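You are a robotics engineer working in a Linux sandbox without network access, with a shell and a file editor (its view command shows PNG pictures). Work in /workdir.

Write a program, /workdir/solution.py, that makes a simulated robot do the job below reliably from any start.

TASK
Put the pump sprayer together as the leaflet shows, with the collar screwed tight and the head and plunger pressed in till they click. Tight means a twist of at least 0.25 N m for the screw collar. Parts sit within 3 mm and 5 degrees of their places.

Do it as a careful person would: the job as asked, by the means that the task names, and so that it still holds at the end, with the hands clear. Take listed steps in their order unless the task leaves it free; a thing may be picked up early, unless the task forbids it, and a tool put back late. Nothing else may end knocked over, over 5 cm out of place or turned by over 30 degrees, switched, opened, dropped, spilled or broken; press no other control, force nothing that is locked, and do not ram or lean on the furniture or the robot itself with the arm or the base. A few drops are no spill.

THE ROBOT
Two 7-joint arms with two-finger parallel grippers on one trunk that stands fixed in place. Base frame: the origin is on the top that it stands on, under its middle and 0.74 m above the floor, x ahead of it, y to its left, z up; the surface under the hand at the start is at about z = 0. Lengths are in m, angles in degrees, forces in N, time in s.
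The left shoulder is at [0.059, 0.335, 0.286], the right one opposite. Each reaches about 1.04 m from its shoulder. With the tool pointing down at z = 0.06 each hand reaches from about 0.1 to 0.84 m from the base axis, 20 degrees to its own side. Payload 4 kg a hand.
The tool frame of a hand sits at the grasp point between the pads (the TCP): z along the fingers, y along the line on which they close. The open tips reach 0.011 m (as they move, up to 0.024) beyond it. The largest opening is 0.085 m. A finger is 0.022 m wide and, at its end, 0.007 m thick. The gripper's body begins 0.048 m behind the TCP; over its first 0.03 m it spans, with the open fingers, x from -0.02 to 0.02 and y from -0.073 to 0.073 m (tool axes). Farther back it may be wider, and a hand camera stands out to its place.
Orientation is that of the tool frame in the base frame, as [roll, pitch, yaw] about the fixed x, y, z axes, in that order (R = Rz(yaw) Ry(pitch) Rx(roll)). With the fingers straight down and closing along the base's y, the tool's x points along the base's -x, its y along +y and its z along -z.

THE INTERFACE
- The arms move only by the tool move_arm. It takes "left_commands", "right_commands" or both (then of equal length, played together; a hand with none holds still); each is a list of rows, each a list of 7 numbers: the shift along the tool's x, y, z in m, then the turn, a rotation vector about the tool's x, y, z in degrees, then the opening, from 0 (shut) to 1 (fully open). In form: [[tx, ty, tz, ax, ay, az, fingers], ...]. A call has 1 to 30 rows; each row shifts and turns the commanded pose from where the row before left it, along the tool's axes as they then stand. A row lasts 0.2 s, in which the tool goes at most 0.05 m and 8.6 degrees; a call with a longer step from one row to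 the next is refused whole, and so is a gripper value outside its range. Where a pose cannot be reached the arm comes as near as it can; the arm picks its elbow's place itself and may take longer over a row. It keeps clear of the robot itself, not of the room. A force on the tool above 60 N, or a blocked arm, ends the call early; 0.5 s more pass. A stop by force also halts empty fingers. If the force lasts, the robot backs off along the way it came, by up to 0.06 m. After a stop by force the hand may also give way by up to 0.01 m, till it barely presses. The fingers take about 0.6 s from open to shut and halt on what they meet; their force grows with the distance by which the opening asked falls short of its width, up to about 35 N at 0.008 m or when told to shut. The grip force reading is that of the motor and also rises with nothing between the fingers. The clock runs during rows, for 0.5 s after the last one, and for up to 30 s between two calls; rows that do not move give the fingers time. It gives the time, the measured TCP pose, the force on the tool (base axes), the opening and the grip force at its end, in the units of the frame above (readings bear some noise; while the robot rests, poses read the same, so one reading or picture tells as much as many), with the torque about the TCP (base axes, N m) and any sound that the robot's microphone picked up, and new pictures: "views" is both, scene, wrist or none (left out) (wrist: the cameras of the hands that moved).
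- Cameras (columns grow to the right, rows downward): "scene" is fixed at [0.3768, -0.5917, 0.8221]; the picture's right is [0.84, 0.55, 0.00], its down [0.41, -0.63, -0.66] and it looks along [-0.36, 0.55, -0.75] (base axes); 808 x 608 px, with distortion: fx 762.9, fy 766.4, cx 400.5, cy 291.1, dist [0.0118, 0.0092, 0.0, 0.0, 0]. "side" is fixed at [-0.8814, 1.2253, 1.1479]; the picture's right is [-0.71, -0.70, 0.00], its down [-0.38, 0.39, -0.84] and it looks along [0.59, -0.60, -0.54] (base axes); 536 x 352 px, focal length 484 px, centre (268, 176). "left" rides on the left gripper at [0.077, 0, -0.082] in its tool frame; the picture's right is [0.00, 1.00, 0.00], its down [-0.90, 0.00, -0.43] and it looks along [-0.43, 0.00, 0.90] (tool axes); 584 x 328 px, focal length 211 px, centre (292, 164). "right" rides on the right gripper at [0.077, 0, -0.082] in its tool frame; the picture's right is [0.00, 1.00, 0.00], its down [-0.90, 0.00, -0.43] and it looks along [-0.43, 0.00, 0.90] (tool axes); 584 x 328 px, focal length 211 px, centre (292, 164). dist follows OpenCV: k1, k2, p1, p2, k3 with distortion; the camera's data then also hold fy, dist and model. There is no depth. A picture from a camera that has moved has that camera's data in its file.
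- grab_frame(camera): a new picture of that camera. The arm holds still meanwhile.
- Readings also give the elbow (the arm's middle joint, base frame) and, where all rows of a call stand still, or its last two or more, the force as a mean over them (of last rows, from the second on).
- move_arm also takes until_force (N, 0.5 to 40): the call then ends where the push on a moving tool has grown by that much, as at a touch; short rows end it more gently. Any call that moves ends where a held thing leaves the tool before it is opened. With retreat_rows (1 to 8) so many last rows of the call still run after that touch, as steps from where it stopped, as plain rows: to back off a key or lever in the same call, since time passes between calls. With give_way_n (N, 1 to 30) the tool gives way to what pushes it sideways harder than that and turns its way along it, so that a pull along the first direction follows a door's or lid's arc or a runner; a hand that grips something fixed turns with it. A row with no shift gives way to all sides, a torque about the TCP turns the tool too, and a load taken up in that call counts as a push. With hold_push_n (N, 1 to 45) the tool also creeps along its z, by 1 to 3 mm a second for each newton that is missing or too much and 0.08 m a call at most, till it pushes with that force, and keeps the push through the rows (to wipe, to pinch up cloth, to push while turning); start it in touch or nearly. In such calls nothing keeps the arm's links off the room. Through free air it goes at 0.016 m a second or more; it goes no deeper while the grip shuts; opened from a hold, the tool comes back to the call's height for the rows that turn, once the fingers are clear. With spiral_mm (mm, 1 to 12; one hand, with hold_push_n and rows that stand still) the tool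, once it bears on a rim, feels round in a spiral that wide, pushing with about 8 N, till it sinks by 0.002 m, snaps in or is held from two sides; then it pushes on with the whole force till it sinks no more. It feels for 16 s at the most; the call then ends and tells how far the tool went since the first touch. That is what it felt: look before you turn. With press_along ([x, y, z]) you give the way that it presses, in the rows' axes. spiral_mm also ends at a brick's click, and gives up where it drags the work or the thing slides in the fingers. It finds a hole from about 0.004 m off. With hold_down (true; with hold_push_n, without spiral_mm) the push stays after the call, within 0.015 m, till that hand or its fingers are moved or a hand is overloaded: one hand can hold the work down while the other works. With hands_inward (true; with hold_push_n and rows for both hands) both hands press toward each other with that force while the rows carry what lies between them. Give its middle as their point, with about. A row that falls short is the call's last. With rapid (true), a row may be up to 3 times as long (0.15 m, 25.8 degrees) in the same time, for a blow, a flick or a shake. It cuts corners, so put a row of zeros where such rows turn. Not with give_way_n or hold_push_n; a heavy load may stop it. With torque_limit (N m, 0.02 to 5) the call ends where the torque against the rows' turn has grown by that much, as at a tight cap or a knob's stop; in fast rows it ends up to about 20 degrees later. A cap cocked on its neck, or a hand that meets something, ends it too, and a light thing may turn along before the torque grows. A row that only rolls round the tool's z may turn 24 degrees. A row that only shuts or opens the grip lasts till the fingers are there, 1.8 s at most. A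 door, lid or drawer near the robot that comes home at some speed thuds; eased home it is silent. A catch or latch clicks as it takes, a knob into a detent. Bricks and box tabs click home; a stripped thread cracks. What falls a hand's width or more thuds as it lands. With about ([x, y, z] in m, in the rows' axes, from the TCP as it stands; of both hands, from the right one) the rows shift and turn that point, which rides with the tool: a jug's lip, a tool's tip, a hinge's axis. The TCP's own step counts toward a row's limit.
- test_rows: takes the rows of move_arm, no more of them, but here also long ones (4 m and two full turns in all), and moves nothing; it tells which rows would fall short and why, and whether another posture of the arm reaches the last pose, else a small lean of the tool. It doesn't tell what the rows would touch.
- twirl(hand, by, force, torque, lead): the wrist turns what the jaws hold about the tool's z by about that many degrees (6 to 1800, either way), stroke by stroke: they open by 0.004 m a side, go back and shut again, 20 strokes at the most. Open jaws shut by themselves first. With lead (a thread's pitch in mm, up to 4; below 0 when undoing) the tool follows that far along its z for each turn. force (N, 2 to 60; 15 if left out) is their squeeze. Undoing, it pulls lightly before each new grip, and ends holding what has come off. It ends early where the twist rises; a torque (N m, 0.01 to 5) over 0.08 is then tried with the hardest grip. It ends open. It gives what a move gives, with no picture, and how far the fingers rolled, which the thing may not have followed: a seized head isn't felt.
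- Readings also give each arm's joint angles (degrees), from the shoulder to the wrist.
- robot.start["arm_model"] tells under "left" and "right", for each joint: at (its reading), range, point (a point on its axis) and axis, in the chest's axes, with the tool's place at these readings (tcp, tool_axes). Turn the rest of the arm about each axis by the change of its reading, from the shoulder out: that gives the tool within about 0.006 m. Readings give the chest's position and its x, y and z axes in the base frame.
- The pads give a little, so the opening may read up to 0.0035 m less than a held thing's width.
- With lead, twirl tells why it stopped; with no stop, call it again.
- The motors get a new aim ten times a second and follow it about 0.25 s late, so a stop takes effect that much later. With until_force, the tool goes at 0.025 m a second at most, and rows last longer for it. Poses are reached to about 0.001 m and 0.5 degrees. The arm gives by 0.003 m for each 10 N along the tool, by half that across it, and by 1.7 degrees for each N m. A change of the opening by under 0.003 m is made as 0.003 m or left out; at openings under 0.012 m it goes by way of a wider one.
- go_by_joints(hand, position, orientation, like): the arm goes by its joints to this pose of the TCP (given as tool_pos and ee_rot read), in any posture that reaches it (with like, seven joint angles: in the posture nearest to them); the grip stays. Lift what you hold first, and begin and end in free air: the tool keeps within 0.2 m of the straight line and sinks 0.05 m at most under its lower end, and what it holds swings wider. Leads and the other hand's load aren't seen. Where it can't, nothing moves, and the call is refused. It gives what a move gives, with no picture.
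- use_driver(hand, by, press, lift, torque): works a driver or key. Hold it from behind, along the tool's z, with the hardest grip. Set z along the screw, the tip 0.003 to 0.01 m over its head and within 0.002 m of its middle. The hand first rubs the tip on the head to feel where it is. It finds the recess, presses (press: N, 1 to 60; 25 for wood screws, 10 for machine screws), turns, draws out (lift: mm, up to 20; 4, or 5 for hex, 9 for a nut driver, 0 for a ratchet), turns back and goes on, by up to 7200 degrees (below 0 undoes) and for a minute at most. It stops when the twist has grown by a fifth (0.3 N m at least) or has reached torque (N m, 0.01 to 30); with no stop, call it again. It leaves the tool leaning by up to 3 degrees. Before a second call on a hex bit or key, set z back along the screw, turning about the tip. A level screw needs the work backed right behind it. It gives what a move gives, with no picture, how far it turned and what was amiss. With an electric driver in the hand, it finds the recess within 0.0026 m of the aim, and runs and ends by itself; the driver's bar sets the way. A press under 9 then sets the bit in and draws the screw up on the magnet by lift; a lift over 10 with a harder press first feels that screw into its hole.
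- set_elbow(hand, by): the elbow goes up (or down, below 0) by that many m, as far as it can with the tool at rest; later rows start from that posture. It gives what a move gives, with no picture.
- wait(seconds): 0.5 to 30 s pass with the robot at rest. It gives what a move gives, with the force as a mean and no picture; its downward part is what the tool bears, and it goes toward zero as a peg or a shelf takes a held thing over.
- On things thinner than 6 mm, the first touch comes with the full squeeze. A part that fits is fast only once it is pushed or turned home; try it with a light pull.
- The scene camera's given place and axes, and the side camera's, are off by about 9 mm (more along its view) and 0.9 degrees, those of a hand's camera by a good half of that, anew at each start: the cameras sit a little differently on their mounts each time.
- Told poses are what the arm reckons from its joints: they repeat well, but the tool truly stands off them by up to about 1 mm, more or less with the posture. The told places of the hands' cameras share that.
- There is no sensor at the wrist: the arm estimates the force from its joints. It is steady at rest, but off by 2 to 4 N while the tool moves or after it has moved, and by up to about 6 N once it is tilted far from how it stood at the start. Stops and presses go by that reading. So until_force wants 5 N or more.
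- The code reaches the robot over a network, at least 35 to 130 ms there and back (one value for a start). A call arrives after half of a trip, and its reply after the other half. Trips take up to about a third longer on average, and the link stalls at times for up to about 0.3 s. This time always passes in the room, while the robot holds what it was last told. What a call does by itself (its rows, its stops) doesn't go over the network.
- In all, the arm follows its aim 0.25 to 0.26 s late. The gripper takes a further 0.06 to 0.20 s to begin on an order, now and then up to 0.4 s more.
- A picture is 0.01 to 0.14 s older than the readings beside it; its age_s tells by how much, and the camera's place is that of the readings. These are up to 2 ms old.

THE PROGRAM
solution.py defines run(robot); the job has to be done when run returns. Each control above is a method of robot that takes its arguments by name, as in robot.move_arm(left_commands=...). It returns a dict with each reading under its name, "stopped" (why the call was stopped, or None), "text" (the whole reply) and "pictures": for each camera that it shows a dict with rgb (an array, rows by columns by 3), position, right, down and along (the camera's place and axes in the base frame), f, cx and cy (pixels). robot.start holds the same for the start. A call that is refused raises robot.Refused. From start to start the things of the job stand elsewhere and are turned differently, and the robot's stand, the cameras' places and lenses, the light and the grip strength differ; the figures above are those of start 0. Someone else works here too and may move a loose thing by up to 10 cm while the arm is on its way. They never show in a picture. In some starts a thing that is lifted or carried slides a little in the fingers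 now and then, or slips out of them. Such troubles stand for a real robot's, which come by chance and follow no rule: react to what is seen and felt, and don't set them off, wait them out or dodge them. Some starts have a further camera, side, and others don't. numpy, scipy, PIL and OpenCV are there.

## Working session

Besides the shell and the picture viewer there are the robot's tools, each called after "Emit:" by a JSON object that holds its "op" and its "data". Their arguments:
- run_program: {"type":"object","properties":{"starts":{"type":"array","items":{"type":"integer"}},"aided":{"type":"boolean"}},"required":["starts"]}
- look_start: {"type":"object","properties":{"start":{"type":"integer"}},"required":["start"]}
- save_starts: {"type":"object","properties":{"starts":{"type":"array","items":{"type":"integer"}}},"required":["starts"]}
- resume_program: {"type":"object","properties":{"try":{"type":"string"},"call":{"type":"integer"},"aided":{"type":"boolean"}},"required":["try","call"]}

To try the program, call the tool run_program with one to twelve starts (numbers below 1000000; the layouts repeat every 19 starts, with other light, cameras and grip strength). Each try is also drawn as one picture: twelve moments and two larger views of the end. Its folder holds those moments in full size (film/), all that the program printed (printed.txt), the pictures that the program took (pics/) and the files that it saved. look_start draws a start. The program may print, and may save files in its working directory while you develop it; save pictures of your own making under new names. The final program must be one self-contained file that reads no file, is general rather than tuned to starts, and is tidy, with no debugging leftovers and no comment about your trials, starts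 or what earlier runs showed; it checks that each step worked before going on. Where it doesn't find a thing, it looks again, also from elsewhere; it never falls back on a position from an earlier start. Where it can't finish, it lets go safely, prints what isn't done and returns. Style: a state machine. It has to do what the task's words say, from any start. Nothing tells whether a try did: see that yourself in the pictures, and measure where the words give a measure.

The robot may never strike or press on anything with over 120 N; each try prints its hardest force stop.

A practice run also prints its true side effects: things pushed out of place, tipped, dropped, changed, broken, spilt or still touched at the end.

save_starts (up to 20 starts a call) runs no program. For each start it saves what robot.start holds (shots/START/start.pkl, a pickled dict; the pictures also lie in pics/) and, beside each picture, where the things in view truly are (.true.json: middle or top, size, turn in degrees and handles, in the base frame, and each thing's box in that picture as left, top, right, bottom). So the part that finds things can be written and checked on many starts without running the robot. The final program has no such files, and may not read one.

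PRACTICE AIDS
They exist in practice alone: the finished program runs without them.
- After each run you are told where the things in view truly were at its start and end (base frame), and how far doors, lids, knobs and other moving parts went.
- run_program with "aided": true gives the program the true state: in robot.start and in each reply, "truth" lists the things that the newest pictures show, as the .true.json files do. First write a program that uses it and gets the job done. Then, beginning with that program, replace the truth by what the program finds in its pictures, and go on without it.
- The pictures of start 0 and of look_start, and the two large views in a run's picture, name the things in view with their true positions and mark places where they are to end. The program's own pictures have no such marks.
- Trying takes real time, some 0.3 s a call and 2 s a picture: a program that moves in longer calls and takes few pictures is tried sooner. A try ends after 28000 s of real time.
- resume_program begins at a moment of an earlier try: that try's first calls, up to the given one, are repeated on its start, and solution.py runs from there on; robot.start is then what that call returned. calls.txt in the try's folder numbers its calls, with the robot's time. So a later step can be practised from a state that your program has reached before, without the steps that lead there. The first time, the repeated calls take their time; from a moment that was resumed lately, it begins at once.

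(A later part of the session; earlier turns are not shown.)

```bash
cd /workdir; cat dev/p/45_vision.py dev/p/50_finding.py
```

```text
# ---------------------------------------------------------------- seeing

EDGE_ERROR = 0.15       # pixels by which a whole outline may be off
FEWEST_POINTS = 25


def ramp(values, zero, one):
    return np.clip((values - zero) / (one - zero), 0, 1)


def colour_maps(rgb):
    """For each colour's name, how well each pixel fits it, from 0 to 1."""
    red, green, blue = np.log(cv2.GaussianBlur(rgb, (0, 0), 0.7) + 8).transpose(2, 0, 1)
    hue, chroma = np.degrees(np.arctan2(green - blue, red - green)), np.hypot(green - blue, red - green)
    light = rgb.mean(2) / np.median(rgb[:len(rgb) * 2 // 3].mean(2))
    plain = ramp(chroma, 0.2, 0.12)

    def tinted(middle, spread, least):
        return ramp(np.abs(hue - middle), spread + 6, spread) * ramp(chroma, least - 0.1, least)

    return {"red": tinted(4, 20, 0.4), "yellow": tinted(82, 15, 0.4), "green": tinted(118, 18, 0.3),
            "wood": tinted(54, 14, 0.25), "white": plain * ramp(light, 0.95, 1.25),
            "grey": plain * ramp(light, 0.2, 0.35) * ramp(light, 1.65, 1.4),
            "dark": ramp(chroma, 0.3, 0.2) * ramp(light, 0.95, 0.75)}


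class Camera:
    """A hand camera's place on the tool, and the gains that make the brightest things in a picture white."""

    def __init__(self, picture, tool):
        axes = Rotation.from_matrix(np.array([picture[name] for name in ("right", "down", "along")]).T)
        self.mount = self.told_mount = np.linalg.inv(tool) @ frame(picture["position"], axes.as_matrix())
        pixels = picture["rgb"].reshape(-1, 3)
        white = pixels[pixels.min(1) >= np.percentile(pixels.min(1), 95)].mean(0)
        self.gains = white.mean() / white


class View:
    """One picture of a hand camera, taken with the tool at a known pose."""

    def __init__(self, picture, camera, tool, width):
        rgb = np.minimum(picture["rgb"] * camera.gains, 255 * camera.gains.min()).astype(np.float32)
        self.camera, self.tool = camera, tool
        self.focal, self.middle = picture["f"], np.array([picture["cx"], picture["cy"]]) - 0.5
        self.size = np.array(rgb.shape[1::-1])
        self.fingers = [(block, tool) for block in finger_blocks(width)]
        self.colours = colour_maps(rgb)
        smooth = cv2.GaussianBlur(np.sqrt(rgb + 4), (0, 0), 0.7)
        self.slopes = [cv2.Scharr(smooth, -1, dx, 1 - dx, scale=1 / 32) for dx in (1, 0)]
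        across = [((self.slopes[0] * math.cos(a) + self.slopes[1] * math.sin(a)) ** 2).sum(2)
                  for a in np.arange(8) * np.pi / 8]
        self.edges = np.array([ramp(np.sqrt(across[k]) - np.sqrt(across[k - 4]), 0.05, 0.5) for k in range(8)])

    @property
    def eye(self):
        return moved(self.tool, self.camera.mount[:3, 3])

    def project(self, points):
        local = moved(np.linalg.inv(self.tool @ self.camera.mount), points)
        return self.focal * local[..., :2] / np.maximum(local[..., 2:], 0.01) + self.middle

    def lookup(self, image, pixels, *layer):
        """The image's values at the nearest pixels; 0 outside the picture."""
        whole = np.rint(pixels).astype(int)
        inside = np.clip(whole, 0, self.size - 1)
        return image[(*layer, inside[..., 1], inside[..., 0])] * (whole == inside).all(-1)

    def shows(self, points, bodies=()):
        """Which points lie in the picture and behind neither the fingers nor the given (body, pose) pairs."""
        pixels = self.project(points)
        seen = ((pixels > 2) & (pixels < self.size - 3)).all(1)
        for body, pose in (*self.fingers, *bodies) if seen.any() else ():
            local = moved(np.linalg.inv(pose @ body.pose), np.vstack([points, self.eye]))
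            seen &= ~body.hides(local[:-1], local[-1], 0.8 * body.rounding + 2e-4)
        return seen

    def contrast(self, pixels, normals):
        """How sharply the colour changes along the normals, at pixels that need not be whole."""
        slopes = [cv2.remap(slope, pixels.astype(np.float32), None, cv2.INTER_CUBIC) for slope in self.slopes]
        return np.linalg.norm(slopes[0] * normals[..., :1] + slopes[1] * normals[..., 1:], axis=-1)


class Outline:
    """The edges and coloured spots that a thing at a pose should show in a view, in the thing's frame."""

    def __init__(self, view, shape, pose, covers=()):
        self.view, self.pose = view, pose
        points, tangents, self.spots = [], [], []
        for body in shape:
            others = [(other, pose) for other in shape if other is not body] + list(covers)
            eye = moved(np.linalg.inv(pose @ body.pose), view.eye)
            (edge, along), skin = body.contour(eye), body.skin()
            skin = skin[~body.hides(skin, eye, -2e-4)]
            edge_seen, skin_seen = np.split(view.shows(moved(pose @ body.pose, np.r_[edge, skin]), others), [len(edge)])
            points.append(moved(body.pose, edge[edge_seen]))
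            tangents.append(along[edge_seen] @ body.pose[:3, :3].T)
            self.spots.append((body.colour, moved(body.pose, skin[skin_seen])))
        self.points = np.vstack(points)
        steps = view.project(moved(pose, self.points + 1e-4 * np.vstack(tangents))) - view.project(moved(pose, self.points))
        self.normals = unit(steps[:, ::-1] * (1, -1) + 1e-12)
        self.targets = self.weights = None

    def scores(self, poses):
        """How well the picture bears the thing out, from 0 to 1, at each of many poses near this one."""
        view, spots = self.view, sum(len(points) for _, points in self.spots)
        scores = np.zeros(len(poses))
        if len(self.points) < FEWEST_POINTS or spots < 6:
            return scores
        colour = sum(view.lookup(view.colours[name], view.project(moved(poses, points))).sum(1)
                     for name, points in self.spots) / spots
        hopeful = colour > 0.25
        layers = np.rint(np.arctan2(self.normals[:, 1], self.normals[:, 0]) / (np.pi / 8)).astype(int) % 8
        edges = view.lookup(view.edges, view.project(moved(poses[hopeful], self.points)), layers)
        scores[hopeful] = colour[hopeful] * edges.mean(1)
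        return scores

    def snap(self, reach):
        """Pairs each point with the sharpest edge within so many pixels of it."""
        offsets = np.arange(-reach - 0.25, reach + 0.3, 0.25)
        pixels = self.view.project(moved(self.pose, self.points))
        profile = self.view.contrast(pixels[:, None] + offsets[:, None] * self.normals[:, None], self.normals[:, None])
        inner = profile[:, 1:-1]
        peaks = inner * ((inner > profile[:, :-2]) & (inner >= profile[:, 2:]))
        best = (peaks * np.exp(-(offsets[1:-1] / reach) ** 2)).argmax(1)
        self.targets = pixels + offsets[1:-1][best, None] * self.normals
        self.weights = ramp(peaks[np.arange(len(best)), best], 0.1, 0.6)
        return self

    def errors(self, pose, slack=0.7):
        """Weighted misses of the paired points; those beyond the slack, in pixels, count for less and less."""
        misses = ((self.view.project(moved(pose, self.points)) - self.targets) * self.normals).sum(1)
        eased = np.sign(misses) * slack * np.sqrt(np.log1p((misses / slack) ** 2))
        return eased * self.weights / (EDGE_ERROR * math.sqrt(len(misses)))


def solve(errors, leeway, start):
    """The likeliest changes, given the errors that they leave and how large each may be expected to be."""
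    leeway, changes = np.asarray(leeway, float), np.array(start, float)
    free = leeway > 0

    def residuals(shares):
        changes[free] = shares * leeway[free]
        return np.r_[errors(changes), shares]

    residuals(least_squares(residuals, changes[free] / leeway[free], method="lm", xtol=1e-4).x)
    return changes


def refine(views, shape, pose, about, leeway, covers=(), start=None):
    """Fits a thing's pose to the edges in the views.

    The leeway tells how far it may be from the given pose, as shifts and turns in the frame about.
    The search begins at the pose start, if there is one.
    """
    relative = np.linalg.inv(about) @ pose
    twist = np.zeros(6) if start is None else twist_of(np.linalg.inv(about) @ start @ np.linalg.inv(relative))
    for reach in (3.0, 2.0, 1.5):
        outlines = [Outline(view, shape, about @ twisted(twist) @ relative, covers) for view in views]
        outlines = [outline.snap(reach) for outline in outlines if len(outline.points) >= FEWEST_POINTS]
        if outlines:
            twist = solve(lambda each: np.concatenate([o.errors(about @ twisted(each) @ relative) for o in outlines]),
                          leeway, twist)
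    return about @ twisted(twist) @ relative


def score(views, shape, pose, covers=()):
    return scan(views, shape, pose, frame(), frame()[None], covers)[0]


def grid(*spans):
    """Poses on a grid; each span is the twist's index, how far it goes either way and its step."""
    ticks = [[0.0]] * 6
    for index, reach, step in spans:
        ticks[index] = np.arange(-round(reach / step), round(reach / step) + 1) * step
    return twisted(np.stack(np.meshgrid(*ticks), -1).reshape(-1, 6))


def scan(views, shape, pose, about, moves, covers=()):
    """The best of many moves of a thing, made in the frame about, as (score, pose)."""
    poses = about @ moves @ (np.linalg.inv(about) @ pose)
    scores = np.mean([Outline(view, shape, pose, covers).scores(poses) for view in views], axis=0)
    return scores.max(), poses[scores.argmax()]


def follow(views, shape, pose, about, stages, leeway, covers=()):
    """Scans the stages' moves one after another and then fits the edges; gives (score, pose)."""
    start = pose
    for moves in stages:
        start = scan(views, shape, start, about, moves, covers)[1]
    pose = refine(views, shape, pose, about, leeway, covers, start)
    return score(views, shape, pose, covers), pose


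def highest(options):
    return max(options, key=lambda option: option[0], default=(0.0, None))


# ---------------------------------------------------------------- finding things

SEEN = 0.3              # the score from which a thing counts as seen
SURE = 0.55             # the score at which a search ends early
DOUBT = 0.04            # how much better a slide or a tilt has to fit the picture to be believed
LANDMARKS = ("bottle", *(part.name for part in STEPS))
CELL = 0.04
CELLS = np.stack(np.meshgrid(np.arange(-0.08, 0.62, CELL), np.arange(-0.6, 0.62, CELL), [0.0]), -1).reshape(-1, 3)


def cells_near(pose, radius):
    return CELLS[np.linalg.norm(CELLS[:, :2] - pose[:2, 3], axis=1) < radius]


def has_heading(name, pose):
    """Whether a thing at this pose looks different once it is turned about the vertical."""
    return name == "head" or abs(pose[2, 2]) < 0.99


def level_moves(view, name, pose, reach):
    step = 1.3 * np.linalg.norm(pose[:3, 3] - view.eye) / view.focal
    return grid((0, reach, step), (1, reach, step), (5, 10 * has_heading(name, pose), 2.5))


def locate(view, name, pose, reach, covers):
    """A thing within reach of where it is expected, at the same height; gives (score, pose)."""
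    leeway = (0.02, 0.02, 0, 0, 0, 10 * has_heading(name, pose))
    return follow([view], SHAPES[name], pose, frame(pose[:3, 3]), [level_moves(view, name, pose, reach)], leeway, covers)


def candidates(view, name, stance, covers, cells):
    """The likeliest places of a thing in these cells of the table, given how it would stand or lie at the origin."""
    shape, cells = SHAPES[name], cells + stance[:3, 3]
    points = (cells[:, None] + grid((0, 0.018, 0.0045), (1, 0.018, 0.0045))[:, :3, 3]).reshape(-1, 3)
    tint = view.lookup(view.colours[shape[0].colour], view.project(points))
    tint[tint > 0] *= view.shows(points[tint > 0] + 0.005 * UP, covers)
    found = []
    for cell in cells[tint.reshape(len(cells), -1).mean(1) > 0.02]:
        headings = range(0, 360, 20) if has_heading(name, stance) else (0,)
        poses = [frame(cell) @ turn("z", heading) @ frame(axes=stance[:3, :3]) for heading in headings]
        moves = level_moves(view, name, poses[0], CELL / 2)
        found.append(highest(scan([view], shape, pose, frame(cell), moves, covers) for pose in poses))
    found.sort(key=lambda option: -option[0])
    return [locate(view, name, pose, 0.006, covers)[1] for fit, pose in found[:4] if fit > SEEN / 2]


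def search(views, name, stances, covers, cells=CELLS):
    """A thing anywhere on the table, judged by the two views that show it best; gives (score, pose)."""
    found = []
    for view in views:
        for pose in (pose for stance in stances for pose in candidates(view, name, stance, covers, cells)):
            fits = sorted(locate(other, name, pose, 0.003, covers)[0] for other in views)
            found.append((np.mean(fits[-2:]), pose))
        if highest(found)[0] > SURE:
            break
    return highest(found)


def find_leaflet(views):
    """The leaflet, by the step from the table to the white sheet at its lower corners; gives (score, pose)."""
    sheet = SHAPES["leaflet"][0]
    half = sheet.high[1]

    def fits(poses, margin):
        pairs = [((0, y, margin), (0, y, -margin)) for y in np.linspace(-0.19, 0.19, 12)]
        pairs += [((0, side * (half - margin), z), (0, side * (half + margin), z))
                  for side in (-1, 1) for z in (0.03, 0.07, 0.11, 0.15)]
        inside, outside = (moved(poses @ sheet.pose, points) for points in zip(*pairs))
        steps = [view.lookup(view.colours["white"], view.project(inside))
                 * (1 - view.lookup(view.colours["white"], view.project(outside))) for view in views]
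        return np.mean(steps, axis=(0, 2))

    pose = shift(x=0.4)
    for step, spans in ((0.012, (0.24, 0.3, 45)), (0.004, (0.02, 0.04, 6))):
        poses = pose @ grid((0, spans[0], step), (1, spans[1], step), (5, spans[2], 250 * step))
        scores = fits(poses, 1.2 * step)
        pose = poses[scores.argmax()]
    return scores.max(), pose


def find_nest(views, bottle, covers):
    """The square nest under the bottle. Its x axis is the side, to the left of the label, where the nozzle goes."""
    turns = [frame(bottle[:3, 3]) @ turn("z", heading) for heading in range(45, 135, 2)]
    fit, pose = highest((score(views, SHAPES["nest"], each, covers), each) for each in turns)
    return fit, refine(views, SHAPES["nest"], pose, pose, (0, 0, 0, 0, 0, 3), covers)


def calibrate(views, table, names):
    """Fits the camera's place on the tool together with the places of the named things; gives the latter."""
    camera, poses = views[0].camera, [table[name] for name in names]
    leeway = np.ravel([(0.003, 0.003, 0.007, 0.35, 0.35, 0.35)]
                      + [(0.02, 0.02, 0, 0, 0, 3 * (name == "head")) for name in names])
    changes = np.zeros(len(leeway))

    def adopt(values):
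        mount, *moves = twisted(values.reshape(-1, 6))
        camera.mount = camera.told_mount @ mount
        return [pose @ move for pose, move in zip(poses, moves)]

    for reach in (0.024, 0.004):
        outlines, places = [], adopt(changes)
        for view, (index, name) in itertools.product(views, enumerate(names)):
            fit, pose = locate(view, name, places[index], reach, table.covers(name))
            if fit > SEEN:
                outlines.append((index, Outline(view, SHAPES[name], pose, table.covers(name)).snap(1.5)))
        if len(outlines) < len(views) - 1:
            raise Setback("too little was recognised to calibrate the camera")

        def errors(values, slack):
            trial = adopt(values)
            return np.concatenate([outline.errors(trial[index], slack) for index, outline in outlines])

        for slack in (4.0, 0.7):
            changes = solve(lambda values: errors(values, slack), leeway, changes)
    return dict(zip(names, adopt(changes)))


def track(view, part, grip):
    """Where a held part sits after any slide between the fingers, as (score, pose in the tool frame)."""
    shape, held = SHAPES[part.name], view.tool @ grip
    about = view.tool @ frame(moved(grip, (0, 0, -part.hold)))
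    spin = 2.0 if part is HEAD else 0.0
    fit, still = follow([view], shape, held, about, [], (4e-4, 3e-4, 3e-4, 0.3, 0.3, spin / 4))
    shifts, tilts = grid((0, 0.015, 7e-4), (2, 0.03, 7e-4)), grid((3, 9, 0.4), (4, 16, 0.4))
    slid = [follow([view], shape, held, about, stages, (0.003, 5e-4, 0.01, 1.5, 1.5, spin))
            for stages in ((shifts, tilts), (tilts, shifts), (grid((5, 7 * spin, 0.5)), grid((2, 0.03, 5e-4)), tilts))]
    fit, pose = highest([(fit + DOUBT, still), *slid])
    return fit, np.linalg.inv(view.tool) @ pose


def sighting(views, part, seat, covers):
    """How a part sits on the bottle, given its pose if it were home; gives (score, pose)."""
    shape, spin = SHAPES[part.name], 3.0 * (part is HEAD)
    rise = (part.gates[0] - part.seat) / 2
    heights = shift(z=rise) @ grid((0, 0.003, 0.001), (1, 0.003, 0.001), (2, rise + 0.008, 7e-4), (5, 2 * spin, 2))
    pose = scan(views, shape, seat, seat, heights, covers)[1]
    tilts, shifts = grid((3, 20, 2), (4, 20, 2), (2, 0.004, 0.001)), grid(*[(axis, 0.004, 7e-4) for axis in range(3)])
    fit, level = follow(views, shape, pose, pose, [], (0.003, 0.003, 0.003, 1, 1, spin), covers)
    cocked = follow(views, shape, pose, pose, [tilts, shifts], (0.003, 0.003, 0.003, 8, 8, spin), covers)
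    return highest([(fit + DOUBT, level), cocked])
```

```bash
cd /workdir; cat dev/trace.py dev/notes.py dev/show.py dev/pic.py; ls runs | tail -30; ls runs/018_start106 runs/018_start106/film; cat runs/018_start106/printed.txt
```

```text
# ---- development wrapper
import pickle, traceback, time as _time
LOG=[];NOTES=[]
def pack(r):
    r={k:v for k,v in r.items() if k not in('text',)}
    if r.get('pictures'): r['pictures']={k:{**{a:b for a,b in p.items() if a!='rgb'},'png':cv2.imencode('.png',p['rgb'])[1].tobytes()} for k,p in r['pictures'].items()}
    return r
class Spy:
    def __init__(s,robot): s._r=robot;s.start=robot.start;s.Refused=robot.Refused;s.tag=''
    def __getattr__(s,n):
        def f(**kw):
            try:r=getattr(s._r,n)(**kw)
            except s.Refused as e: LOG.append((s.tag,n,kw,{'refused':str(e)}));raise
            LOG.append((s.tag,n,kw,pack(r)))
            return {k:v for k,v in r.items() if k!='truth'}
        return f
STATES='survey calibrate_other_hand search approach take carry fit check press tighten loosen recover give_up finish set_down turn_over straighten'.split()
def _wrap(name):
    fn=getattr(Assembly,name)
    def g(self):
        spy=self.link.robot;spy.tag=self.part.name+':'+name;part=self.part;t=_time.process_time();err=None
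        try: return fn(self)
        except Setback as e: err=str(e);raise
        finally:
            NOTES.append(dict(i=len(LOG),state=name,part=part.name,err=err,table={k:v.copy() for k,v in self.table.items()},grip=None if self.grip is None else self.grip.copy(),taken=None if self.taken is None else self.taken.copy(),arm=self.arm.side,
                mounts={a.side:a.camera.mount.copy() for a in self.arms if a.camera},gains={a.side:a.camera.gains for a in self.arms if a.camera},cpu=_time.process_time()-t,time=self.link.readings.get('time'),scores=SCORES[:]));SCORES.clear()
    g.__name__=name;setattr(Assembly,name,g)
for _n in STATES:
    if hasattr(Assembly,_n):_wrap(_n)
SCORES=[]
def _rec(name):
    fn=globals()[name]
    def g(*a,**k):
        r=fn(*a,**k);SCORES.append((name,round(float(r[0]),2)));return r
    globals()[name]=g
for _n in('sighting','track','search','find_leaflet','find_nest'):_rec(_n)
def run(robot):
    spy=Spy(robot)
    try: Assembly(spy).run()
    finally:
        pickle.dump((pack(robot.start),LOG),open('log.pkl','wb'));pickle.dump(NOTES,open('notes.pkl','wb'))
"""notes.py RUN [from [to]] : states with estimates against the truth"""
exec(open('/workdir/dev/data.py').read())
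def load(run):
    st,log=pickle.load(open(f'/workdir/runs/{run}/log.pkl','rb'));N=pickle.load(open(f'/workdir/runs/{run}/notes.pkl','rb'));return st,log,N
def truth_at(st,log,i):
    truth={t['name']:t for t in st.get('truth') or []}
    for t,n,kw,r in log[:i]:
        if n!='test_rows':truth.update({x['name']:x for x in r.get('truth') or []})
    return truth
SIZE={'seal':0.012,'barrel':0.156,'collar':0.022,'head':0.031,'plunger':0.118}
def centre(name,pose): return moved(pose,(0.002*(name=='head'),0,-SIZE[name]/2))
if __name__=='__main__':
    st,log,N=load(sys.argv[1]);a=int(sys.argv[2]) if len(sys.argv)>2 else 0;b=int(sys.argv[3]) if len(sys.argv)>3 else 10**6
    for n in N:
        if not a<=n['i']<=b:continue
        tr=truth_at(st,log,n['i']).get(NAMES[n['part']]);o=''
        r=[x[3] for x in log[:n['i']] if 'left_tool_pos' in x[3]][-1]
        pose=toolpose(r,n['arm'])@n['grip'] if n['grip'] is not None else n['table'].get(n['part'])
        if pose is not None:
            o='est %s t%.0f'%(centre(n['part'],pose).round(3),tilt(pose))
            if tr and n['state'] not in('fit','tighten','press','take'):o+=' err %s t%d'%(((centre(n['part'],pose)-tr['centre'])*1e3).round(1),tr['tilt'])
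        print(n['i'],'%.0fs'%n['time'],'cpu%.0f'%n['cpu'],n['arm'][0],n['part'],n['state'],o,*[s[1] for s in n['scores']],(n['err'] or '')[:60])
"""show.py RUN [tag-substring] [part] : print the log"""
import pickle,sys,numpy as np
st,log=pickle.load(open(f'/workdir/runs/{sys.argv[1]}/log.pkl','rb'))
pats=sys.argv[2].split(',') if len(sys.argv)>2 else [''];parts=sys.argv[3].split(',') if len(sys.argv)>3 else []
for i,(t,n,kw,r) in enumerate(log):
    if not any(p in t for p in pats):continue
    h='left' if 'left_commands' in kw or kw.get('hand')=='left' else 'right'
    o={k:v for k,v in kw.items() if k in('until_force','hold_push_n','spiral_mm','by')}
    ex={k:v for k,v in r.items() if not k.startswith(('left_','right_','chest','pictures','time','truth')) and 'allow' not in k and v is not None}
    ex={k:(str(v)[:70]) for k,v in ex.items() if not k.startswith(('stopped in','stopped ('))}
    if h+'_tool_pos' not in r: print(i+1,t,n,ex);continue
    tr=[(x['centre'],x['tilt']) for x in r.get('truth') or [] if any(p in x['name'] for p in parts)]
    print(i+1,f"{r['time']:.0f}s",t,n[:4],h[0],*o.values(),r[h+'_tool_pos'],r[h+'_force'],'w',r[h+'_gripper_width'],r[h+'_grip_force'],ex or '',*tr)
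"""pic.py RUN[,RUN] tags cols scale [x0 x1 y0 y1]"""
import pickle,sys,numpy as np,cv2
sys.path.insert(0,'/workdir/dev');from mont import mont
ims=[]
for run in sys.argv[1].split(','):
  st,log=pickle.load(open(f'/workdir/runs/{run}/log.pkl','rb'))
  for i,(t,n,kw,r) in enumerate(log):
    if any(p in t or p==str(i+1) for p in sys.argv[2].split(',')):
        for k,p in (r.get('pictures') or {}).items():
            im=cv2.imdecode(np.frombuffer(p['png'],np.uint8),1)[...,::-1]
            if len(sys.argv)>5:x0,x1,y0,y1=map(int,sys.argv[5:9]);im=im[y0:y1,x0:x1]
            k=float(sys.argv[4]);im=cv2.resize(im,None,fx=k,fy=k,interpolation=cv2.INTER_CUBIC if k>=1 else cv2.INTER_AREA)
            cv2.putText(im,f"s{run.split('start')[1]} {i+1} {t}",(3,13),0,0.45,(0,255,255),1,cv2.LINE_AA);ims.append(im)
mont(ims,'/workdir/v/a.png',int(sys.argv[3]))
015_start48
015_start67
016_start15
016_start16
016_start17
016_start18
016_start19
016_start24
016_start26
016_start27
016_start30
016_start33
016_start46
016_start49
017_start100
017_start101
017_start102
017_start103
018_start100
018_start101
018_start102
018_start104
018_start105
018_start106
018_start107
018_start108
018_start109
018_start110
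018_start111
018_start112
runs/018_start106:
calls.txt
film
film.png
log.pkl
notes.pkl
pics
printed.txt
solution.py

runs/018_start106/film:
00_0s.png
01_35s.png
02_62s.png
03_105s.png
04_142s.png
05_171s.png
06_215s.png
07_251s.png
08_319s.png
09_452s.png
10_533s.png
11_631s.png
take (plunger): a move was cut short: stopped in row 8 (left hand): the force on the tool passed its limit at 69 N (the readings are from after the stop); the commanded pose is now the measured one
carry (plunger): a move was cut short: stopped in row 2 (left hand): the force on the tool passed its limit at 83 N (the readings are from after the stop); the commanded pose is now the measured one
carry (plunger): a move was cut short: stopped in row 2 (left hand): the held thing left the tool; the commanded pose is now the measured one
carry (plunger): it has slipped out of the fingers
The sprayer is assembled.
```

```bash
cd /workdir; export OMP_NUM_THREADS=1; python dev/show.py runs/018_start106 plunger:take,plunger:recover,plunger:carry plunger 2>&1 | head -80
```

```text
Traceback (most recent call last):
  File "/workdir/dev/show.py", line 3, in <module>
    st,log=pickle.load(open(f'/workdir/runs/{sys.argv[1]}/log.pkl','rb'))
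                       ~~~~^^^^^^^^^^^^^^^^^^^^^^^^^^^^^^^^^^^^^^^^^^^^^
FileNotFoundError: [Errno 2] No such file or directory: '/workdir/runs/runs/018_start106/log.pkl'
```

```bash
cd /workdir; export OMP_NUM_THREADS=1; python dev/show.py 018_start106 plunger: plunger 2>&1 | cut -c1-330 | head -50; python dev/notes.py 018_start106 130; python dev/show.py 018_start111 plunger: plunger 2>&1 | cut -c1-330 | head -40
```

```text
162 521s plunger:approach move l [0.2105, 0.0007, 0.218] [-0.2, -0.1, -0.3] w 0.0564 0.1  ([0.23, 0.21, 0.099], 0)
163 526s plunger:approach go_b l [0.2284, 0.2114, 0.2231] [1.4, -1.1, 0.6] w 0.0564 0.0  ([0.23, 0.21, 0.099], 0)
164 527s plunger:approach move l [0.2285, 0.2112, 0.2232] [1.5, -1.1, 0.5] w 0.0564 0.0  ([0.23, 0.21, 0.099], 0)
165 528s plunger:take move l [0.2296, 0.2102, 0.1951] [0.9, -0.3, 1.7] w 0.0564 0.0  ([0.23, 0.21, 0.099], 0)
166 530s plunger:take move l 10 [0.2295, 0.2102, 0.1632] [-2.1, 0.4, 1.7] w 0.0564 0.1  ([0.23, 0.21, 0.099], 0)
167 531s plunger:take move l [0.23, 0.2095, 0.1629] [-1.1, 1.1, 1.1] w 0.0564 0.1  ([0.23, 0.21, 0.099], 0)
168 533s plunger:take move l [0.2299, 0.2095, 0.163] [-1.2, 1.0, 1.2] w 0.034 40.2  ([0.23, 0.21, 0.099], 0)
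169 535s plunger:take move l [0.2256, 0.2131, 0.2307] [2.6, -2.5, -4.9] w 0.0337 40.9 {'stopped': 'stopped in row 8 (left hand): the force on the tool passed its limit a', 'stops so far': '1, the hardest at 69 N'} ([0.226, 0.212, 0.167], 2)
170 536s plunger:carry move l [0.2211, 0.2169, 0.2315] [1.9, -0.9, 1.5] w 0.0309 39.3 {'stopped': 'stopped in row 2 (left hand): the force on the tool passed its limit a', 'stops so far': '2, the hardest at 83 N'} ([0.224, 0.216, 0.155], 4)
171 537s plunger:carry move l [0.2194, 0.217, 0.2717] [-0.8, 0.0, 0.4] w 0.0197 0.6 {'stopped': 'stopped in row 2 (left hand): the held thing left the tool; the comman', 'stops so far': '2, the hardest at 83 N'} ([0.229, 0.21, 0.1], 3)
172 539s plunger:carry go_b l [0.2102, -0.0019, 0.3209] [0.3, 1.4, 0.2] w 0.0 33.0 {'stops so far': '2, the hardest at 83 N'} ([0.23, 0.209, 0.099], 0)
173 541s plunger:recover move l [0.2105, -0.0015, 0.3208] [0.8, 0.9, -2.1] w 0.0564 0.1 {'stops so far': '2, the hardest at 83 N'} ([0.23, 0.209, 0.099], 0)
174 542s plunger:recover move l [0.2104, -0.0007, 0.3813] [0.0, 0.1, -0.7] w 0.0564 0.2 {'stops so far': '2, the hardest at 83 N'} ([0.23, 0.209, 0.099], 0)
175 543s plunger:search move l [0.2105, -0.0007, 0.3811] [-0.6, 0.1, -0.4] w 0.0853 0.1 {'stops so far': '2, the hardest at 83 N'} ([0.23, 0.209, 0.099], 0)
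176 547s plunger:search go_b l [0.2201, 0.0002, 0.3601] [0.6, 0.0, 0.5] w 0.0853 0.0 {'stops so far': '2, the hardest at 83 N'} ([0.23, 0.209, 0.099], 0)
177 548s plunger:search move l [0.2201, 0.0002, 0.36] [0.5, 0.0, 0.5] w 0.0853 0.1 {'stops so far': '2, the hardest at 83 N'} ([0.23, 0.209, 0.099], 0)
178 549s plunger:search move l [0.2201, 0.0002, 0.3601] [0.6, 0.0, 0.5] w 0.0853 0.1 {'stops so far': '2, the hardest at 83 N'} ([0.23, 0.209, 0.099], 0)
179 560s plunger:search go_b l [0.2002, -0.0003, 0.3598] [-0.6, 0.5, 0.6] w 0.0853 0.0 {'stops so far': '2, the hardest at 83 N'} ([0.23, 0.209, 0.099], 0)
180 561s plunger:search move l [0.2002, -0.0003, 0.3598] [-0.7, 0.5, 0.5] w 0.0853 0.0 {'stops so far': '2, the hardest at 83 N'} ([0.23, 0.209, 0.099], 0)
181 563s plunger:approach move l [0.2002, -0.0003, 0.3598] [-0.6, 0.5, 0.5] w 0.0853 0.0 {'stops so far': '2, the hardest at 83 N'} ([0.23, 0.209, 0.099], 0)
182 566s plunger:approach go_b l [0.2101, -0.0001, 0.2176] [-0.5, 1.2, 2.2] w 0.0853 0.0 {'stops so far': '2, the hardest at 83 N'} ([0.23, 0.209, 0.099], 0)
183 567s plunger:approach move l [0.2101, -0.0002, 0.2178] [-0.7, 1.2, 2.2] w 0.0853 0.0 {'stops so far': '2, the hardest at 83 N'} ([0.23, 0.209, 0.099], 0)
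184 577s plunger:approach go_b l [0.2103, 0.0006, 0.2178] [0.3, 1.0, 1.1] w 0.0853 0.0 {'stops so far': '2, the hardest at 83 N'} ([0.23, 0.209, 0.099], 0)
185 578s plunger:approach move l [0.2102, 0.0006, 0.2178] [-0.7, 0.1, 1.0] w 0.0853 0.1 {'stops so far': '2, the hardest at 83 N'} ([0.23, 0.209, 0.099], 0)
186 579s plunger:approach move l [0.2102, 0.0006, 0.2177] [-0.7, 0.2, 1.0] w 0.0564 0.1 {'stops so far': '2, the hardest at 83 N'} ([0.23, 0.209, 0.099], 0)
187 584s plunger:approach go_b l [0.2288, 0.2112, 0.2229] [-1.3, -1.7, 0.5] w 0.0564 0.0 {'stops so far': '2, the hardest at 83 N'} ([0.23, 0.209, 0.099], 0)
188 585s plunger:approach move l [0.2288, 0.211, 0.2229] [-1.3, -1.7, 0.5] w 0.0564 0.1 {'stops so far': '2, the hardest at 83 N'} ([0.23, 0.209, 0.099], 0)
189 586s plunger:take move l [0.2297, 0.2098, 0.1947] [0.1, 0.5, 1.6] w 0.0564 0.0 {'stops so far': '2, the hardest at 83 N'} ([0.23, 0.209, 0.099], 0)
190 588s plunger:take move l 10 [0.23, 0.2091, 0.1641] [-1.0, 1.1, 1.6] w 0.0564 0.0 {'stops so far': '2, the hardest at 83 N'} ([0.23, 0.209, 0.099], 0)
191 589s plunger:take move l [0.2302, 0.209, 0.1644] [-1.1, 1.1, 1.6] w 0.0564 0.1 {'stops so far': '2, the hardest at 83 N'} ([0.23, 0.209, 0.099], 0)
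192 590s plunger:take move l [0.2301, 0.209, 0.1637] [0.2, 0.9, 0.2] w 0.034 41.3 {'stops so far': '2, the hardest at 83 N'} ([0.23, 0.209, 0.1], 0)
193 592s plunger:take move l [0.2307, 0.2094, 0.2735] [0.9, 1.1, -1.0] w 0.034 41.1 {'stops so far': '2, the hardest at 83 N'} ([0.23, 0.209, 0.209], 0)
194 594s plunger:carry go_b l [0.2102, -0.0019, 0.3219] [-0.2, 3.1, 1.4] w 0.0337 39.6 {'stops so far': '2, the hardest at 83 N'} ([0.21, -0.002, 0.256], 0)
195 595s plunger:carry move l [0.2104, -0.0014, 0.3217] [0.0, 3.5, 1.3] w 0.0337 39.3 {'stops so far': '2, the hardest at 83 N'} ([0.21, -0.001, 0.256], 0)
196 596s plunger:fit move l [0.2111, -0.0009, 0.309] [0.8, -0.3, 2.4] w 0.0337 38.6 {'stops so far': '2, the hardest at 83 N'} ([0.211, 0.0, 0.243], 0)
197 598s plunger:fit move l 7 [0.2103, -0.0013, 0.2996] [0.1, -0.9, -0.6] w 0.0337 39.8 {'stops so far': '2, the hardest at 83 N'} ([0.21, -0.001, 0.234], 0)
198 602s plunger:fit move l 7 [0.2101, -0.0011, 0.2114] [0.5, 1.0, 3.3] w 0.0333 37.3 {'stopped': 'stopped in row 20 (left hand): the force on the tool changed by as muc', 'stops so far': '2, the hardest at 83 N'} ([0.21, -0.001, 0.143], 0)
199 604s plunger:fit move l 25.0 [0.2102, -0.0018, 0.2099] [-0.8, 5.8, 26.6] w 0.0333 37.5 {'heard': 'snap', 'stops so far': '2, the hardest at 83 N'} ([0.21, -0.002, 0.142], 0)
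200 606s plunger:fit move l [0.2101, -0.0014, 0.2099] [0.2, 0.2, 1.7] w 0.0564 0.1 {'stops so far': '2, the hardest at 83 N'} ([0.21, -0.001, 0.142], 0)
201 607s plunger:fit move l [0.2098, -0.0012, 0.2594] [0.0, 0.1, -1.8] w 0.0564 0.0 {'stops so far': '2, the hardest at 83 N'} ([0.21, -0.001, 0.142], 0)
202 608s plunger:check move l [0.2098, -0.0011, 0.2593] [-0.1, 0.1, -1.8] w 0.0853 0.0 {'stops so far': '2, the hardest at 83 N'} ([0.21, -0.001, 0.142], 0)
203 614s plunger:check go_b l [0.2105, 0.0002, 0.2492] [0.3, 1.0, -0.8] w 0.0853 0.1 {'stops so far': '2, the hardest at 83 N'} ([0.21, -0.001, 0.142], 0)
204 614s plunger:check move l [0.2105, 0.0002, 0.2492] [0.3, 1.1, -0.8] w 0.0853 0.1 {'stops so far': '2, the hardest at 83 N'} ([0.21, -0.001, 0.142], 0)
205 624s plunger:check go_b l [0.2101, 0.0005, 0.2487] [0.4, -0.3, -1.3] w 0.0853 0.2 {'stops so far': '2, the hardest at 83 N'} ([0.21, -0.001, 0.142], 0)
206 625s plunger:check move l [0.2101, 0.0005, 0.2487] [0.4, -0.3, -1.4] w 0.0853 0.0 {'stops so far': '2, the hardest at 83 N'} ([0.21, -0.001, 0.142], 0)
207 631s plunger:finish go_b l [0.2997, 0.6, 0.3802] [1.2, 0.7, 0.6] w 0.0853 0.2 {'stops so far': '2, the hardest at 83 N'} ([0.21, -0.001, 0.142], 0)
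134 455s cpu0 l collar tighten est [0.21  0.001 0.139] t0 
139 471s cpu1 l collar check est [0.21 0.   0.13] t0 err [ 0.1  0.1 -0. ] t0 0.87 
142 480s cpu0 l head approach est [ 0.25  -0.248  0.025] t0 err [-0.3 -0.2 -0.5] t0 
147 487s cpu0 l head take est [ 0.25  -0.248  0.075] t0 
150 491s cpu1 l head carry est [0.211 0.    0.213] t0 err [ 0.5 -0.8  0.3] t0 0.89 
156 500s cpu0 l head fit est [ 0.21  -0.     0.152] t0 
161 517s cpu2 l head check est [0.211 0.001 0.156] t0 err [ 0.5 -0.2 -0.4] t0 0.81 
164 527s cpu1 l plunger approach est [0.23  0.21  0.099] t0 err [-0.3  0.1  0. ] t0 
169 535s cpu0 l plunger take est [0.225 0.214 0.167] t0 a move was cut short: stopped in row 8 (left hand): the forc
169 535s cpu0 l plunger recover est [0.225 0.214 0.167] t0 err [-0.6  1.8 -0.3] t2 
170 536s cpu0 l plunger carry est [0.221 0.218 0.168] t1 err [-3.5  2.4 12.5] t4 a move was cut short: stopped in row 2 (left hand): the forc
170 536s cpu0 l plunger recover est [0.221 0.218 0.168] t1 err [-3.5  2.4 12.5] t4 
171 537s cpu0 l plunger carry est [0.219 0.219 0.208] t1 err [-10.3   8.6 107.7] t3 a move was cut short: stopped in row 2 (left hand): the held
171 537s cpu0 l plunger recover est [0.219 0.219 0.208] t1 err [-10.3   8.6 107.7] t3 
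172 539s cpu0 l plunger carry est [ 0.21  -0.002  0.257] t0 err [ -20.  -210.6  157.9] t0 it has slipped out of the fingers
174 542s cpu0 l plunger recover est [0.23  0.21  0.099] t0 err [-0.1  0.8  0. ] t0 
180 561s cpu1 l plunger search est [0.229 0.211 0.099] t0 err [-1.2  2.1  0. ] t0 0.04 
188 585s cpu1 l plunger approach est [0.23  0.209 0.099] t0 err [-0.   0.4  0. ] t0 
193 592s cpu0 l plunger take est [0.231 0.209 0.209] t0 
195 595s cpu0 l plunger carry est [ 0.21  -0.001  0.257] t0 err [ 0.2 -0.4  1. ] t0 0.73 
201 607s cpu0 l plunger fit est [ 0.21  -0.002  0.145] t0 
206 625s cpu1 l plunger check est [ 0.21  -0.001  0.143] t0 err [-0.1 -0.1  0.6] t0 1.03 
207 631s cpu0 l plunger finish est [ 0.21  -0.001  0.143] t0 err [-0.1 -0.1  0.6] t0 
149 499s plunger:approach move l [0.21, -0.0002, 0.2175] [1.1, 0.0, 1.2] w 0.0564 0.1  ([0.23, 0.21, 0.099], 0)
150 505s plunger:approach go_b l [0.2302, 0.2097, 0.223] [0.0, -0.3, 3.6] w 0.0564 0.0  ([0.23, 0.21, 0.099], 0)
151 506s plunger:approach move l [0.2302, 0.2096, 0.223] [-0.1, -0.4, 3.5] w 0.0564 0.0  ([0.23, 0.21, 0.099], 0)
152 507s plunger:take move l [0.2298, 0.2106, 0.195] [-0.8, 2.1, 3.5] w 0.0564 0.1  ([0.23, 0.21, 0.099], 0)
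153 509s plunger:take move l 10 [0.2298, 0.2091, 0.1627] [-0.2, 1.9, 3.5] w 0.0564 0.1  ([0.23, 0.21, 0.099], 0)
154 510s plunger:take move l [0.23, 0.2089, 0.163] [-0.2, 1.8, 3.4] w 0.0564 0.1  ([0.23, 0.21, 0.099], 0)
155 511s plunger:take move l [0.23, 0.209, 0.1632] [-0.9, 2.1, 3.8] w 0.0341 37.3  ([0.229, 0.209, 0.099], 1)
156 513s plunger:take move l [0.2254, 0.2129, 0.2334] [0.0, 2.0, 3.2] w 0.032 36.4 {'stopped': 'stopped in row 8 (left hand): the force on the tool passed its limit a', 'stops so far': '1, the hardest at 65 N'} ([0.225, 0.214, 0.161], 1)
157 514s plunger:carry move l [0.2261, 0.2122, 0.2732] [-0.4, 0.8, 5.4] w 0.0 22.0 {'stopped': 'stopped in row 2 (left hand): the held thing left the tool; the comman', 'stops so far': '1, the hardest at 65 N'} ([0.235, 0.214, 0.117], 34)
158 516s plunger:recover move l [0.2265, 0.2124, 0.2732] [-0.5, 1.1, 4.4] w 0.0556 0.1 {'stops so far': '1, the hardest at 65 N'} ([0.23, 0.21, 0.099], 0)
159 517s plunger:recover move l [0.2264, 0.2125, 0.3329] [-0.1, 2.1, 1.7] w 0.0556 0.1 {'stops so far': '1, the hardest at 65 N'} ([0.23, 0.21, 0.099], 0)
160 519s plunger:search move l [0.2264, 0.2125, 0.3334] [0.0, 2.1, 1.4] w 0.0853 0.0 {'stops so far': '1, the hardest at 65 N'} ([0.23, 0.21, 0.099], 0)
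161 523s plunger:search go_b l [0.2197, 0.0, 0.3599] [-0.3, 0.8, 3.1] w 0.0853 0.0 {'stops so far': '1, the hardest at 65 N'} ([0.23, 0.21, 0.099], 0)
162 523s plunger:search move l [0.2199, 0.0004, 0.36] [-0.1, 0.6, 2.9] w 0.0853 0.1 {'stops so far': '1, the hardest at 65 N'} ([0.23, 0.21, 0.099], 0)
163 524s plunger:search move l [0.2199, 0.0004, 0.3599] [-0.3, 0.5, 3.0] w 0.0853 0.0 {'stops so far': '1, the hardest at 65 N'} ([0.23, 0.21, 0.099], 0)
164 536s plunger:search go_b l [0.2005, -0.0002, 0.3596] [-1.4, 2.8, 2.0] w 0.0853 0.1 {'stops so far': '1, the hardest at 65 N'} ([0.23, 0.21, 0.099], 0)
165 537s plunger:search move l [0.2004, -0.0002, 0.3596] [-1.4, 2.7, 2.0] w 0.0853 0.0 {'stops so far': '1, the hardest at 65 N'} ([0.23, 0.21, 0.099], 0)
166 539s plunger:approach move l [0.2004, -0.0002, 0.3596] [-1.4, 2.8, 2.0] w 0.0853 0.1 {'stops so far': '1, the hardest at 65 N'} ([0.23, 0.21, 0.099], 0)
167 542s plunger:approach go_b l [0.2098, 0.0001, 0.2172] [-0.9, 1.7, 2.3] w 0.0853 0.0 {'stops so far': '1, the hardest at 65 N'} ([0.23, 0.21, 0.099], 0)
168 543s plunger:approach move l [0.2099, -0.0, 0.2172] [-0.8, 1.6, 2.3] w 0.0853 0.0 {'stops so far': '1, the hardest at 65 N'} ([0.23, 0.21, 0.099], 0)
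169 553s plunger:approach go_b l [0.2098, -0.0003, 0.217] [0.2, 1.1, 1.1] w 0.0853 0.1 {'stops so far': '1, the hardest at 65 N'} ([0.23, 0.21, 0.099], 0)
170 554s plunger:approach move l [0.2098, -0.0003, 0.2171] [0.1, 1.0, 1.0] w 0.0853 0.1 {'stops so far': '1, the hardest at 65 N'} ([0.23, 0.21, 0.099], 0)
171 556s plunger:approach move l [0.2098, -0.0003, 0.2171] [0.4, 1.1, 1.0] w 0.0564 0.0 {'stops so far': '1, the hardest at 65 N'} ([0.23, 0.21, 0.099], 0)
172 561s plunger:approach go_b l [0.2299, 0.2098, 0.2227] [-0.4, 2.4, 1.8] w 0.0564 0.0 {'stops so far': '1, the hardest at 65 N'} ([0.23, 0.21, 0.099], 0)
173 562s plunger:approach move l [0.2299, 0.2096, 0.2226] [-0.4, 2.2, 1.9] w 0.0564 0.1 {'stops so far': '1, the hardest at 65 N'} ([0.23, 0.21, 0.099], 0)
174 563s plunger:take move l [0.2296, 0.21, 0.1957] [0.1, 2.6, 2.5] w 0.0564 0.1 {'stops so far': '1, the hardest at 65 N'} ([0.23, 0.21, 0.099], 0)
175 565s plunger:take move l 10 [0.2296, 0.2102, 0.1622] [-1.4, 0.7, 3.8] w 0.0564 0.0 {'stops so far': '1, the hardest at 65 N'} ([0.23, 0.21, 0.099], 0)
176 566s plunger:take move l [0.2296, 0.21, 0.1625] [-1.3, 0.8, 3.9] w 0.0564 0.0 {'stops so far': '1, the hardest at 65 N'} ([0.23, 0.21, 0.099], 0)
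177 567s plunger:take move l [0.2296, 0.21, 0.1625] [-1.0, 0.2, 3.8] w 0.0341 36.3 {'stops so far': '1, the hardest at 65 N'} ([0.23, 0.21, 0.099], 0)
178 569s plunger:take move l [0.2295, 0.2106, 0.273] [0.6, 3.5, 3.2] w 0.0341 36.7 {'stops so far': '1, the hardest at 65 N'} ([0.23, 0.21, 0.21], 0)
179 572s plunger:carry go_b l [0.2093, 0.0009, 0.3203] [0.8, 1.7, 0.6] w 0.0341 36.9 {'stops so far': '1, the hardest at 65 N'} ([0.209, 0.001, 0.257], 0)
180 572s plunger:carry move l [0.2095, 0.0013, 0.3203] [0.8, 1.5, 0.5] w 0.0341 37.3 {'stops so far': '1, the hardest at 65 N'} ([0.209, 0.001, 0.257], 0)
181 574s plunger:fit move l [0.2094, 0.0009, 0.3072] [-0.1, 2.2, 3.2] w 0.0341 36.7 {'stops so far': '1, the hardest at 65 N'} ([0.21, 0.0, 0.244], 0)
182 575s plunger:fit move l 7 [0.2098, 0.0017, 0.2997] [-0.8, 3.3, 2.7] w 0.0341 36.8 {'stops so far': '1, the hardest at 65 N'} ([0.21, 0.002, 0.236], 0)
183 580s plunger:fit move l 7 [0.2097, 0.0008, 0.2068] [0.4, 1.6, 4.5] w 0.0341 36.0 {'stopped': 'stopped in row 20 (left hand): the force on the tool changed by as muc', 'stops so far': '1, the hardest at 65 N'} ([0.209, 0.001, 0.143], 0)
184 582s plunger:fit move l 25.0 [0.2096, 0.0005, 0.2048] [-0.8, 5.2, 24.9] w 0.0341 37.0 {'heard': 'snap', 'stops so far': '1, the hardest at 65 N'} ([0.209, 0.001, 0.142], 0)
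185 584s plunger:fit move l [0.2094, 0.0009, 0.2049] [0.5, 1.2, 3.4] w 0.0559 0.0 {'stops so far': '1, the hardest at 65 N'} ([0.209, 0.001, 0.142], 0)
186 585s plunger:fit move l [0.2091, 0.0012, 0.2555] [-0.5, 1.3, 2.7] w 0.0559 0.0 {'stops so far': '1, the hardest at 65 N'} ([0.209, 0.001, 0.142], 0)
187 587s plunger:check move l [0.2091, 0.0012, 0.2552] [-0.7, 2.2, 2.2] w 0.0848 0.1 {'stops so far': '1, the hardest at 65 N'} ([0.209, 0.001, 0.142], 0)
188 592s plunger:check go_b l [0.2099, -0.0002, 0.2453] [-2.4, 1.8, 2.6] w 0.0848 0.0 {'stops so far': '1, the hardest at 65 N'} ([0.209, 0.001, 0.142], 0)
```

```bash
cd /workdir; grep -H "" runs/01[3-8]*/printed.txt | grep -v "assembled" | cut -c6-200 | head -60; ls runs | awk -F_ '{print $1}' | uniq -c | tr '\n' ' '
```

```text
013_start10/printed.txt:o 0.036 0.004 False (0.0369, 0.1) 0.0363 0.1 [0.137, 0.111, 0.006] 0
013_start10/printed.txt:o 0.033 0.004 False (0.0335, 1.1) 0.0329 0.0 [0.142, 0.11, 0.006] 0
013_start10/printed.txt:o 0.03 0.004 False (0.0301, 1.3) 0.0295 0.1 [0.147, 0.11, 0.006] 0
013_start10/printed.txt:o 0.027 0.004 False (0.0267, 1.8) 0.0257 0.0 [0.188, 0.103, 0.006] 180
013_start10/printed.txt:o 0.024 0.004 True (0.0257, 0.1) 0.0257 0.0 [0.197, 0.101, 0.006] 180
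013_start10/printed.txt:o 0.03 0.0065 True (0.0295, 0.0) 0.0295 0.0 [0.197, 0.101, 0.006] 180
013_start10/printed.txt:w 0.0 0.005 True (0.0, 24.6) 0.0 24.7 [0.197, 0.101, 0.006] 180
013_start10/printed.txt:w 0.01 0.005 True (0.0099, 0.1) 0.0099 0.1 [0.197, 0.101, 0.006] 180
014_start10/printed.txt:w 0.0 0.004 False (0.0115, 31.2) 0.0115 30.6 [0.14, 0.111, 0.037] 3
014_start10/printed.txt:w 0.0 0.0065 False (0.0115, 31.2) 0.0115 31.4 [0.134, 0.111, 0.039] 3
014_start10/printed.txt:o 0.0 0.004 False (0.0115, 31.4) 0.0115 30.7 [0.114, 0.116, 0.037] 3
014_start10/printed.txt:0.018 0.0177 0.0
014_start10/printed.txt:0.022 0.0217 0.0
014_start10/printed.txt:0.026 0.0264 0.1
014_start10/printed.txt:0.03 0.0304 0.0
014_start10/printed.txt:0.036 0.0363 0.1
015_start10/printed.txt:0 F [ 0 -1] 132 0 > 127 0 | 0 S [-1  1] 127 0 > 127 0 | 0 S [-1  1] 144 0 > 144 0 | 
015_start10/printed.txt:FAILED 2:back Setback('a move was cut short: stopped (right hand): the force on the tool passed its limit at 62 N (the readings are from after the stop); the commanded pos
015_start29/printed.txt:0 F [2 2] 132 0 > 127 0 | 0 S [0 0] 144 0 > 144 0 | 
015_start29/printed.txt:FAILED 1:back Setback('a move was cut short: stopped (right hand): the force on the tool passed its limit at 60 N (the readings are from after the stop); the commanded pos
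015_start48/printed.txt:0 F [0 1] 133 0 > 127 0 | 0 S [0 0] 144 0 > 144 0 | 
015_start48/printed.txt:FAILED 1:back Setback('a move was cut short: stopped in row 2 (right hand): the force on the tool passed its limit at 74 N (the readings are from after the stop); the comm
015_start67/printed.txt:0 F [1 1] 135 0 > 127 0 | 15 S [0 0] 144 0 > 144 0 | 
015_start67/printed.txt:FAILED 1:back Setback('a move was cut short: stopped (right hand): the force on the tool passed its limit at 60 N (the readings are from after the stop); the commanded pos
016_start15/printed.txt:se l5 in1/0 0.133; ba l0 in1/0 0.173; collar moved [ 0.05  -0.132  0.022] [ 0.032 -0.217  0.022]
016_start15/printed.txt:co l-5 in6/0 0.15; 0.141; he l0 
016_start15/printed.txt:FAILED head:lift Setback('a move was cut short: stopped in row 4 (left hand): the held thing left the tool; the commanded pose is now the measured one')
016_start16/printed.txt:se l-10 in1/0 0.133; ba l0 in0/0 0.173; co l0 in0/0 0.15; 0.141; he l0 in2/0 snap 0.174; pl l0 in2/1 snap 0.201; 
016_start17/printed.txt:seal moved [0.141 0.185 0.012] [0.058 0.235 0.012]
016_start17/printed.txt:se l-25 in1/3 0.144; ba l0 in0/0 0.173; co l0 in0/0 0.15; 0.141; he l0 in2/0 snap 0.174; pl l0 in1/0 snap 0.201; 
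016_start18/printed.txt:se l0 in1/0 0.133; ba l0 in0/0 0.173; co l0 in1/0 0.15; 0.141; he l0 in2/0 snap 0.174; pl l0 in1/1 snap 0.201; 
016_start19/printed.txt:se l-15 in1/0 0.133; ba l-15 in0/0 0.173; co l-5 in1/0 0.15; 0.141; he l0 in2/0 snap 0.174; pl l0 in1/0 snap 0.201; 
016_start24/printed.txt:se l-10 MOVED late [0.032 0.084 0.012] [0.097 0.124 0.012]
016_start24/printed.txt:se l0 in2/0 0.133; ba l0 in1/0 0.173; co l0 in0/0 0.15; 0.141; he l0 in2/0 snap 0.173; pl l0 in1/0 snap 0.201; 
016_start26/printed.txt:se l0 MOVED late [0.212 0.108 0.012] [0.262 0.117 0.012]
016_start26/printed.txt:se l5 in0/0 0.133; ba l0 
016_start26/printed.txt:FAILED barrel:lift Setback('a move was cut short: stopped in row 6 (right hand): the held thing left the tool; the commanded pose is now the measured one')
016_start27/printed.txt:se l-25 MOVED late [0.081 0.244 0.012] [0.086 0.167 0.012]
016_start27/printed.txt:se l0 in1/0 0.133; ba l0 in0/0 0.173; co l0 in1/0 0.15; 0.141; he l0 in2/0 snap 0.174; pl l0 in0/0 snap 0.201; 
016_start30/printed.txt:se l-30 in1/1 0.133; ba l0 
016_start30/printed.txt:FAILED barrel:lift Setback('a move was cut short: stopped in row 5 (right hand): the held thing left the tool; the commanded pose is now the measured one')
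016_start33/printed.txt:se l20 in1/2 0.133; ba l0 in1/1 0.173; co l0 in1/0 0.15; 0.141; he l0 in2/2 snap 0.175; pl l0 in1/1 snap 0.201; 
016_start46/printed.txt:se l-30 
016_start46/printed.txt:FAILED seal:carry Setback('go_by_joints was refused: it found no way there; nothing moved')
016_start49/printed.txt:se l-30 in2/0 0.133; ba l0 in18/1 0.173; co l0 in0/0 0.15; 0.141; he l0 in1/0 snap 0.173; pl l0 in2/4 SPIRAL 90.6 None  - - - - 0.259; 
017_start100/printed.txt:approach (collar): a move was cut short: stopped (left hand): the force on the tool passed its limit at 74 N (the readings are from after the stop); the commanded pose is
017_start100/printed.txt:approach (collar): the barrel is not as it was left
017_start100/printed.txt:approach (collar): the barrel is not as it was left
017_start100/printed.txt:approach (collar): the barrel is not as it was left
017_start100/printed.txt:approach (collar): the barrel is not as it was left
017_start100/printed.txt:approach (collar): the barrel is not as it was left
017_start100/printed.txt:approach (collar): the barrel is not as it was left
017_start100/printed.txt:approach (collar): the barrel is not as it was left
017_start100/printed.txt:approach (collar): the barrel is not as it was left
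017_start100/printed.txt:approach (collar): the barrel is not as it was left
017_start100/printed.txt:approach (collar): the barrel is not as it was left
017_start100/printed.txt:approach (collar): the barrel is not as it was left
017_start100/printed.txt:approach (collar): the barrel is not as it was left
017_start100/printed.txt:approach (collar): the barrel is not as it was left
017_start100/printed.txt:approach (collar): the barrel is not as it was left
      1 002       1 003       1 004       1 005       1 006       1 007       1 008       3 009       2 010       4 011      12 012       1 013       1 014       4 015      12 016       4 017      12 018 
```

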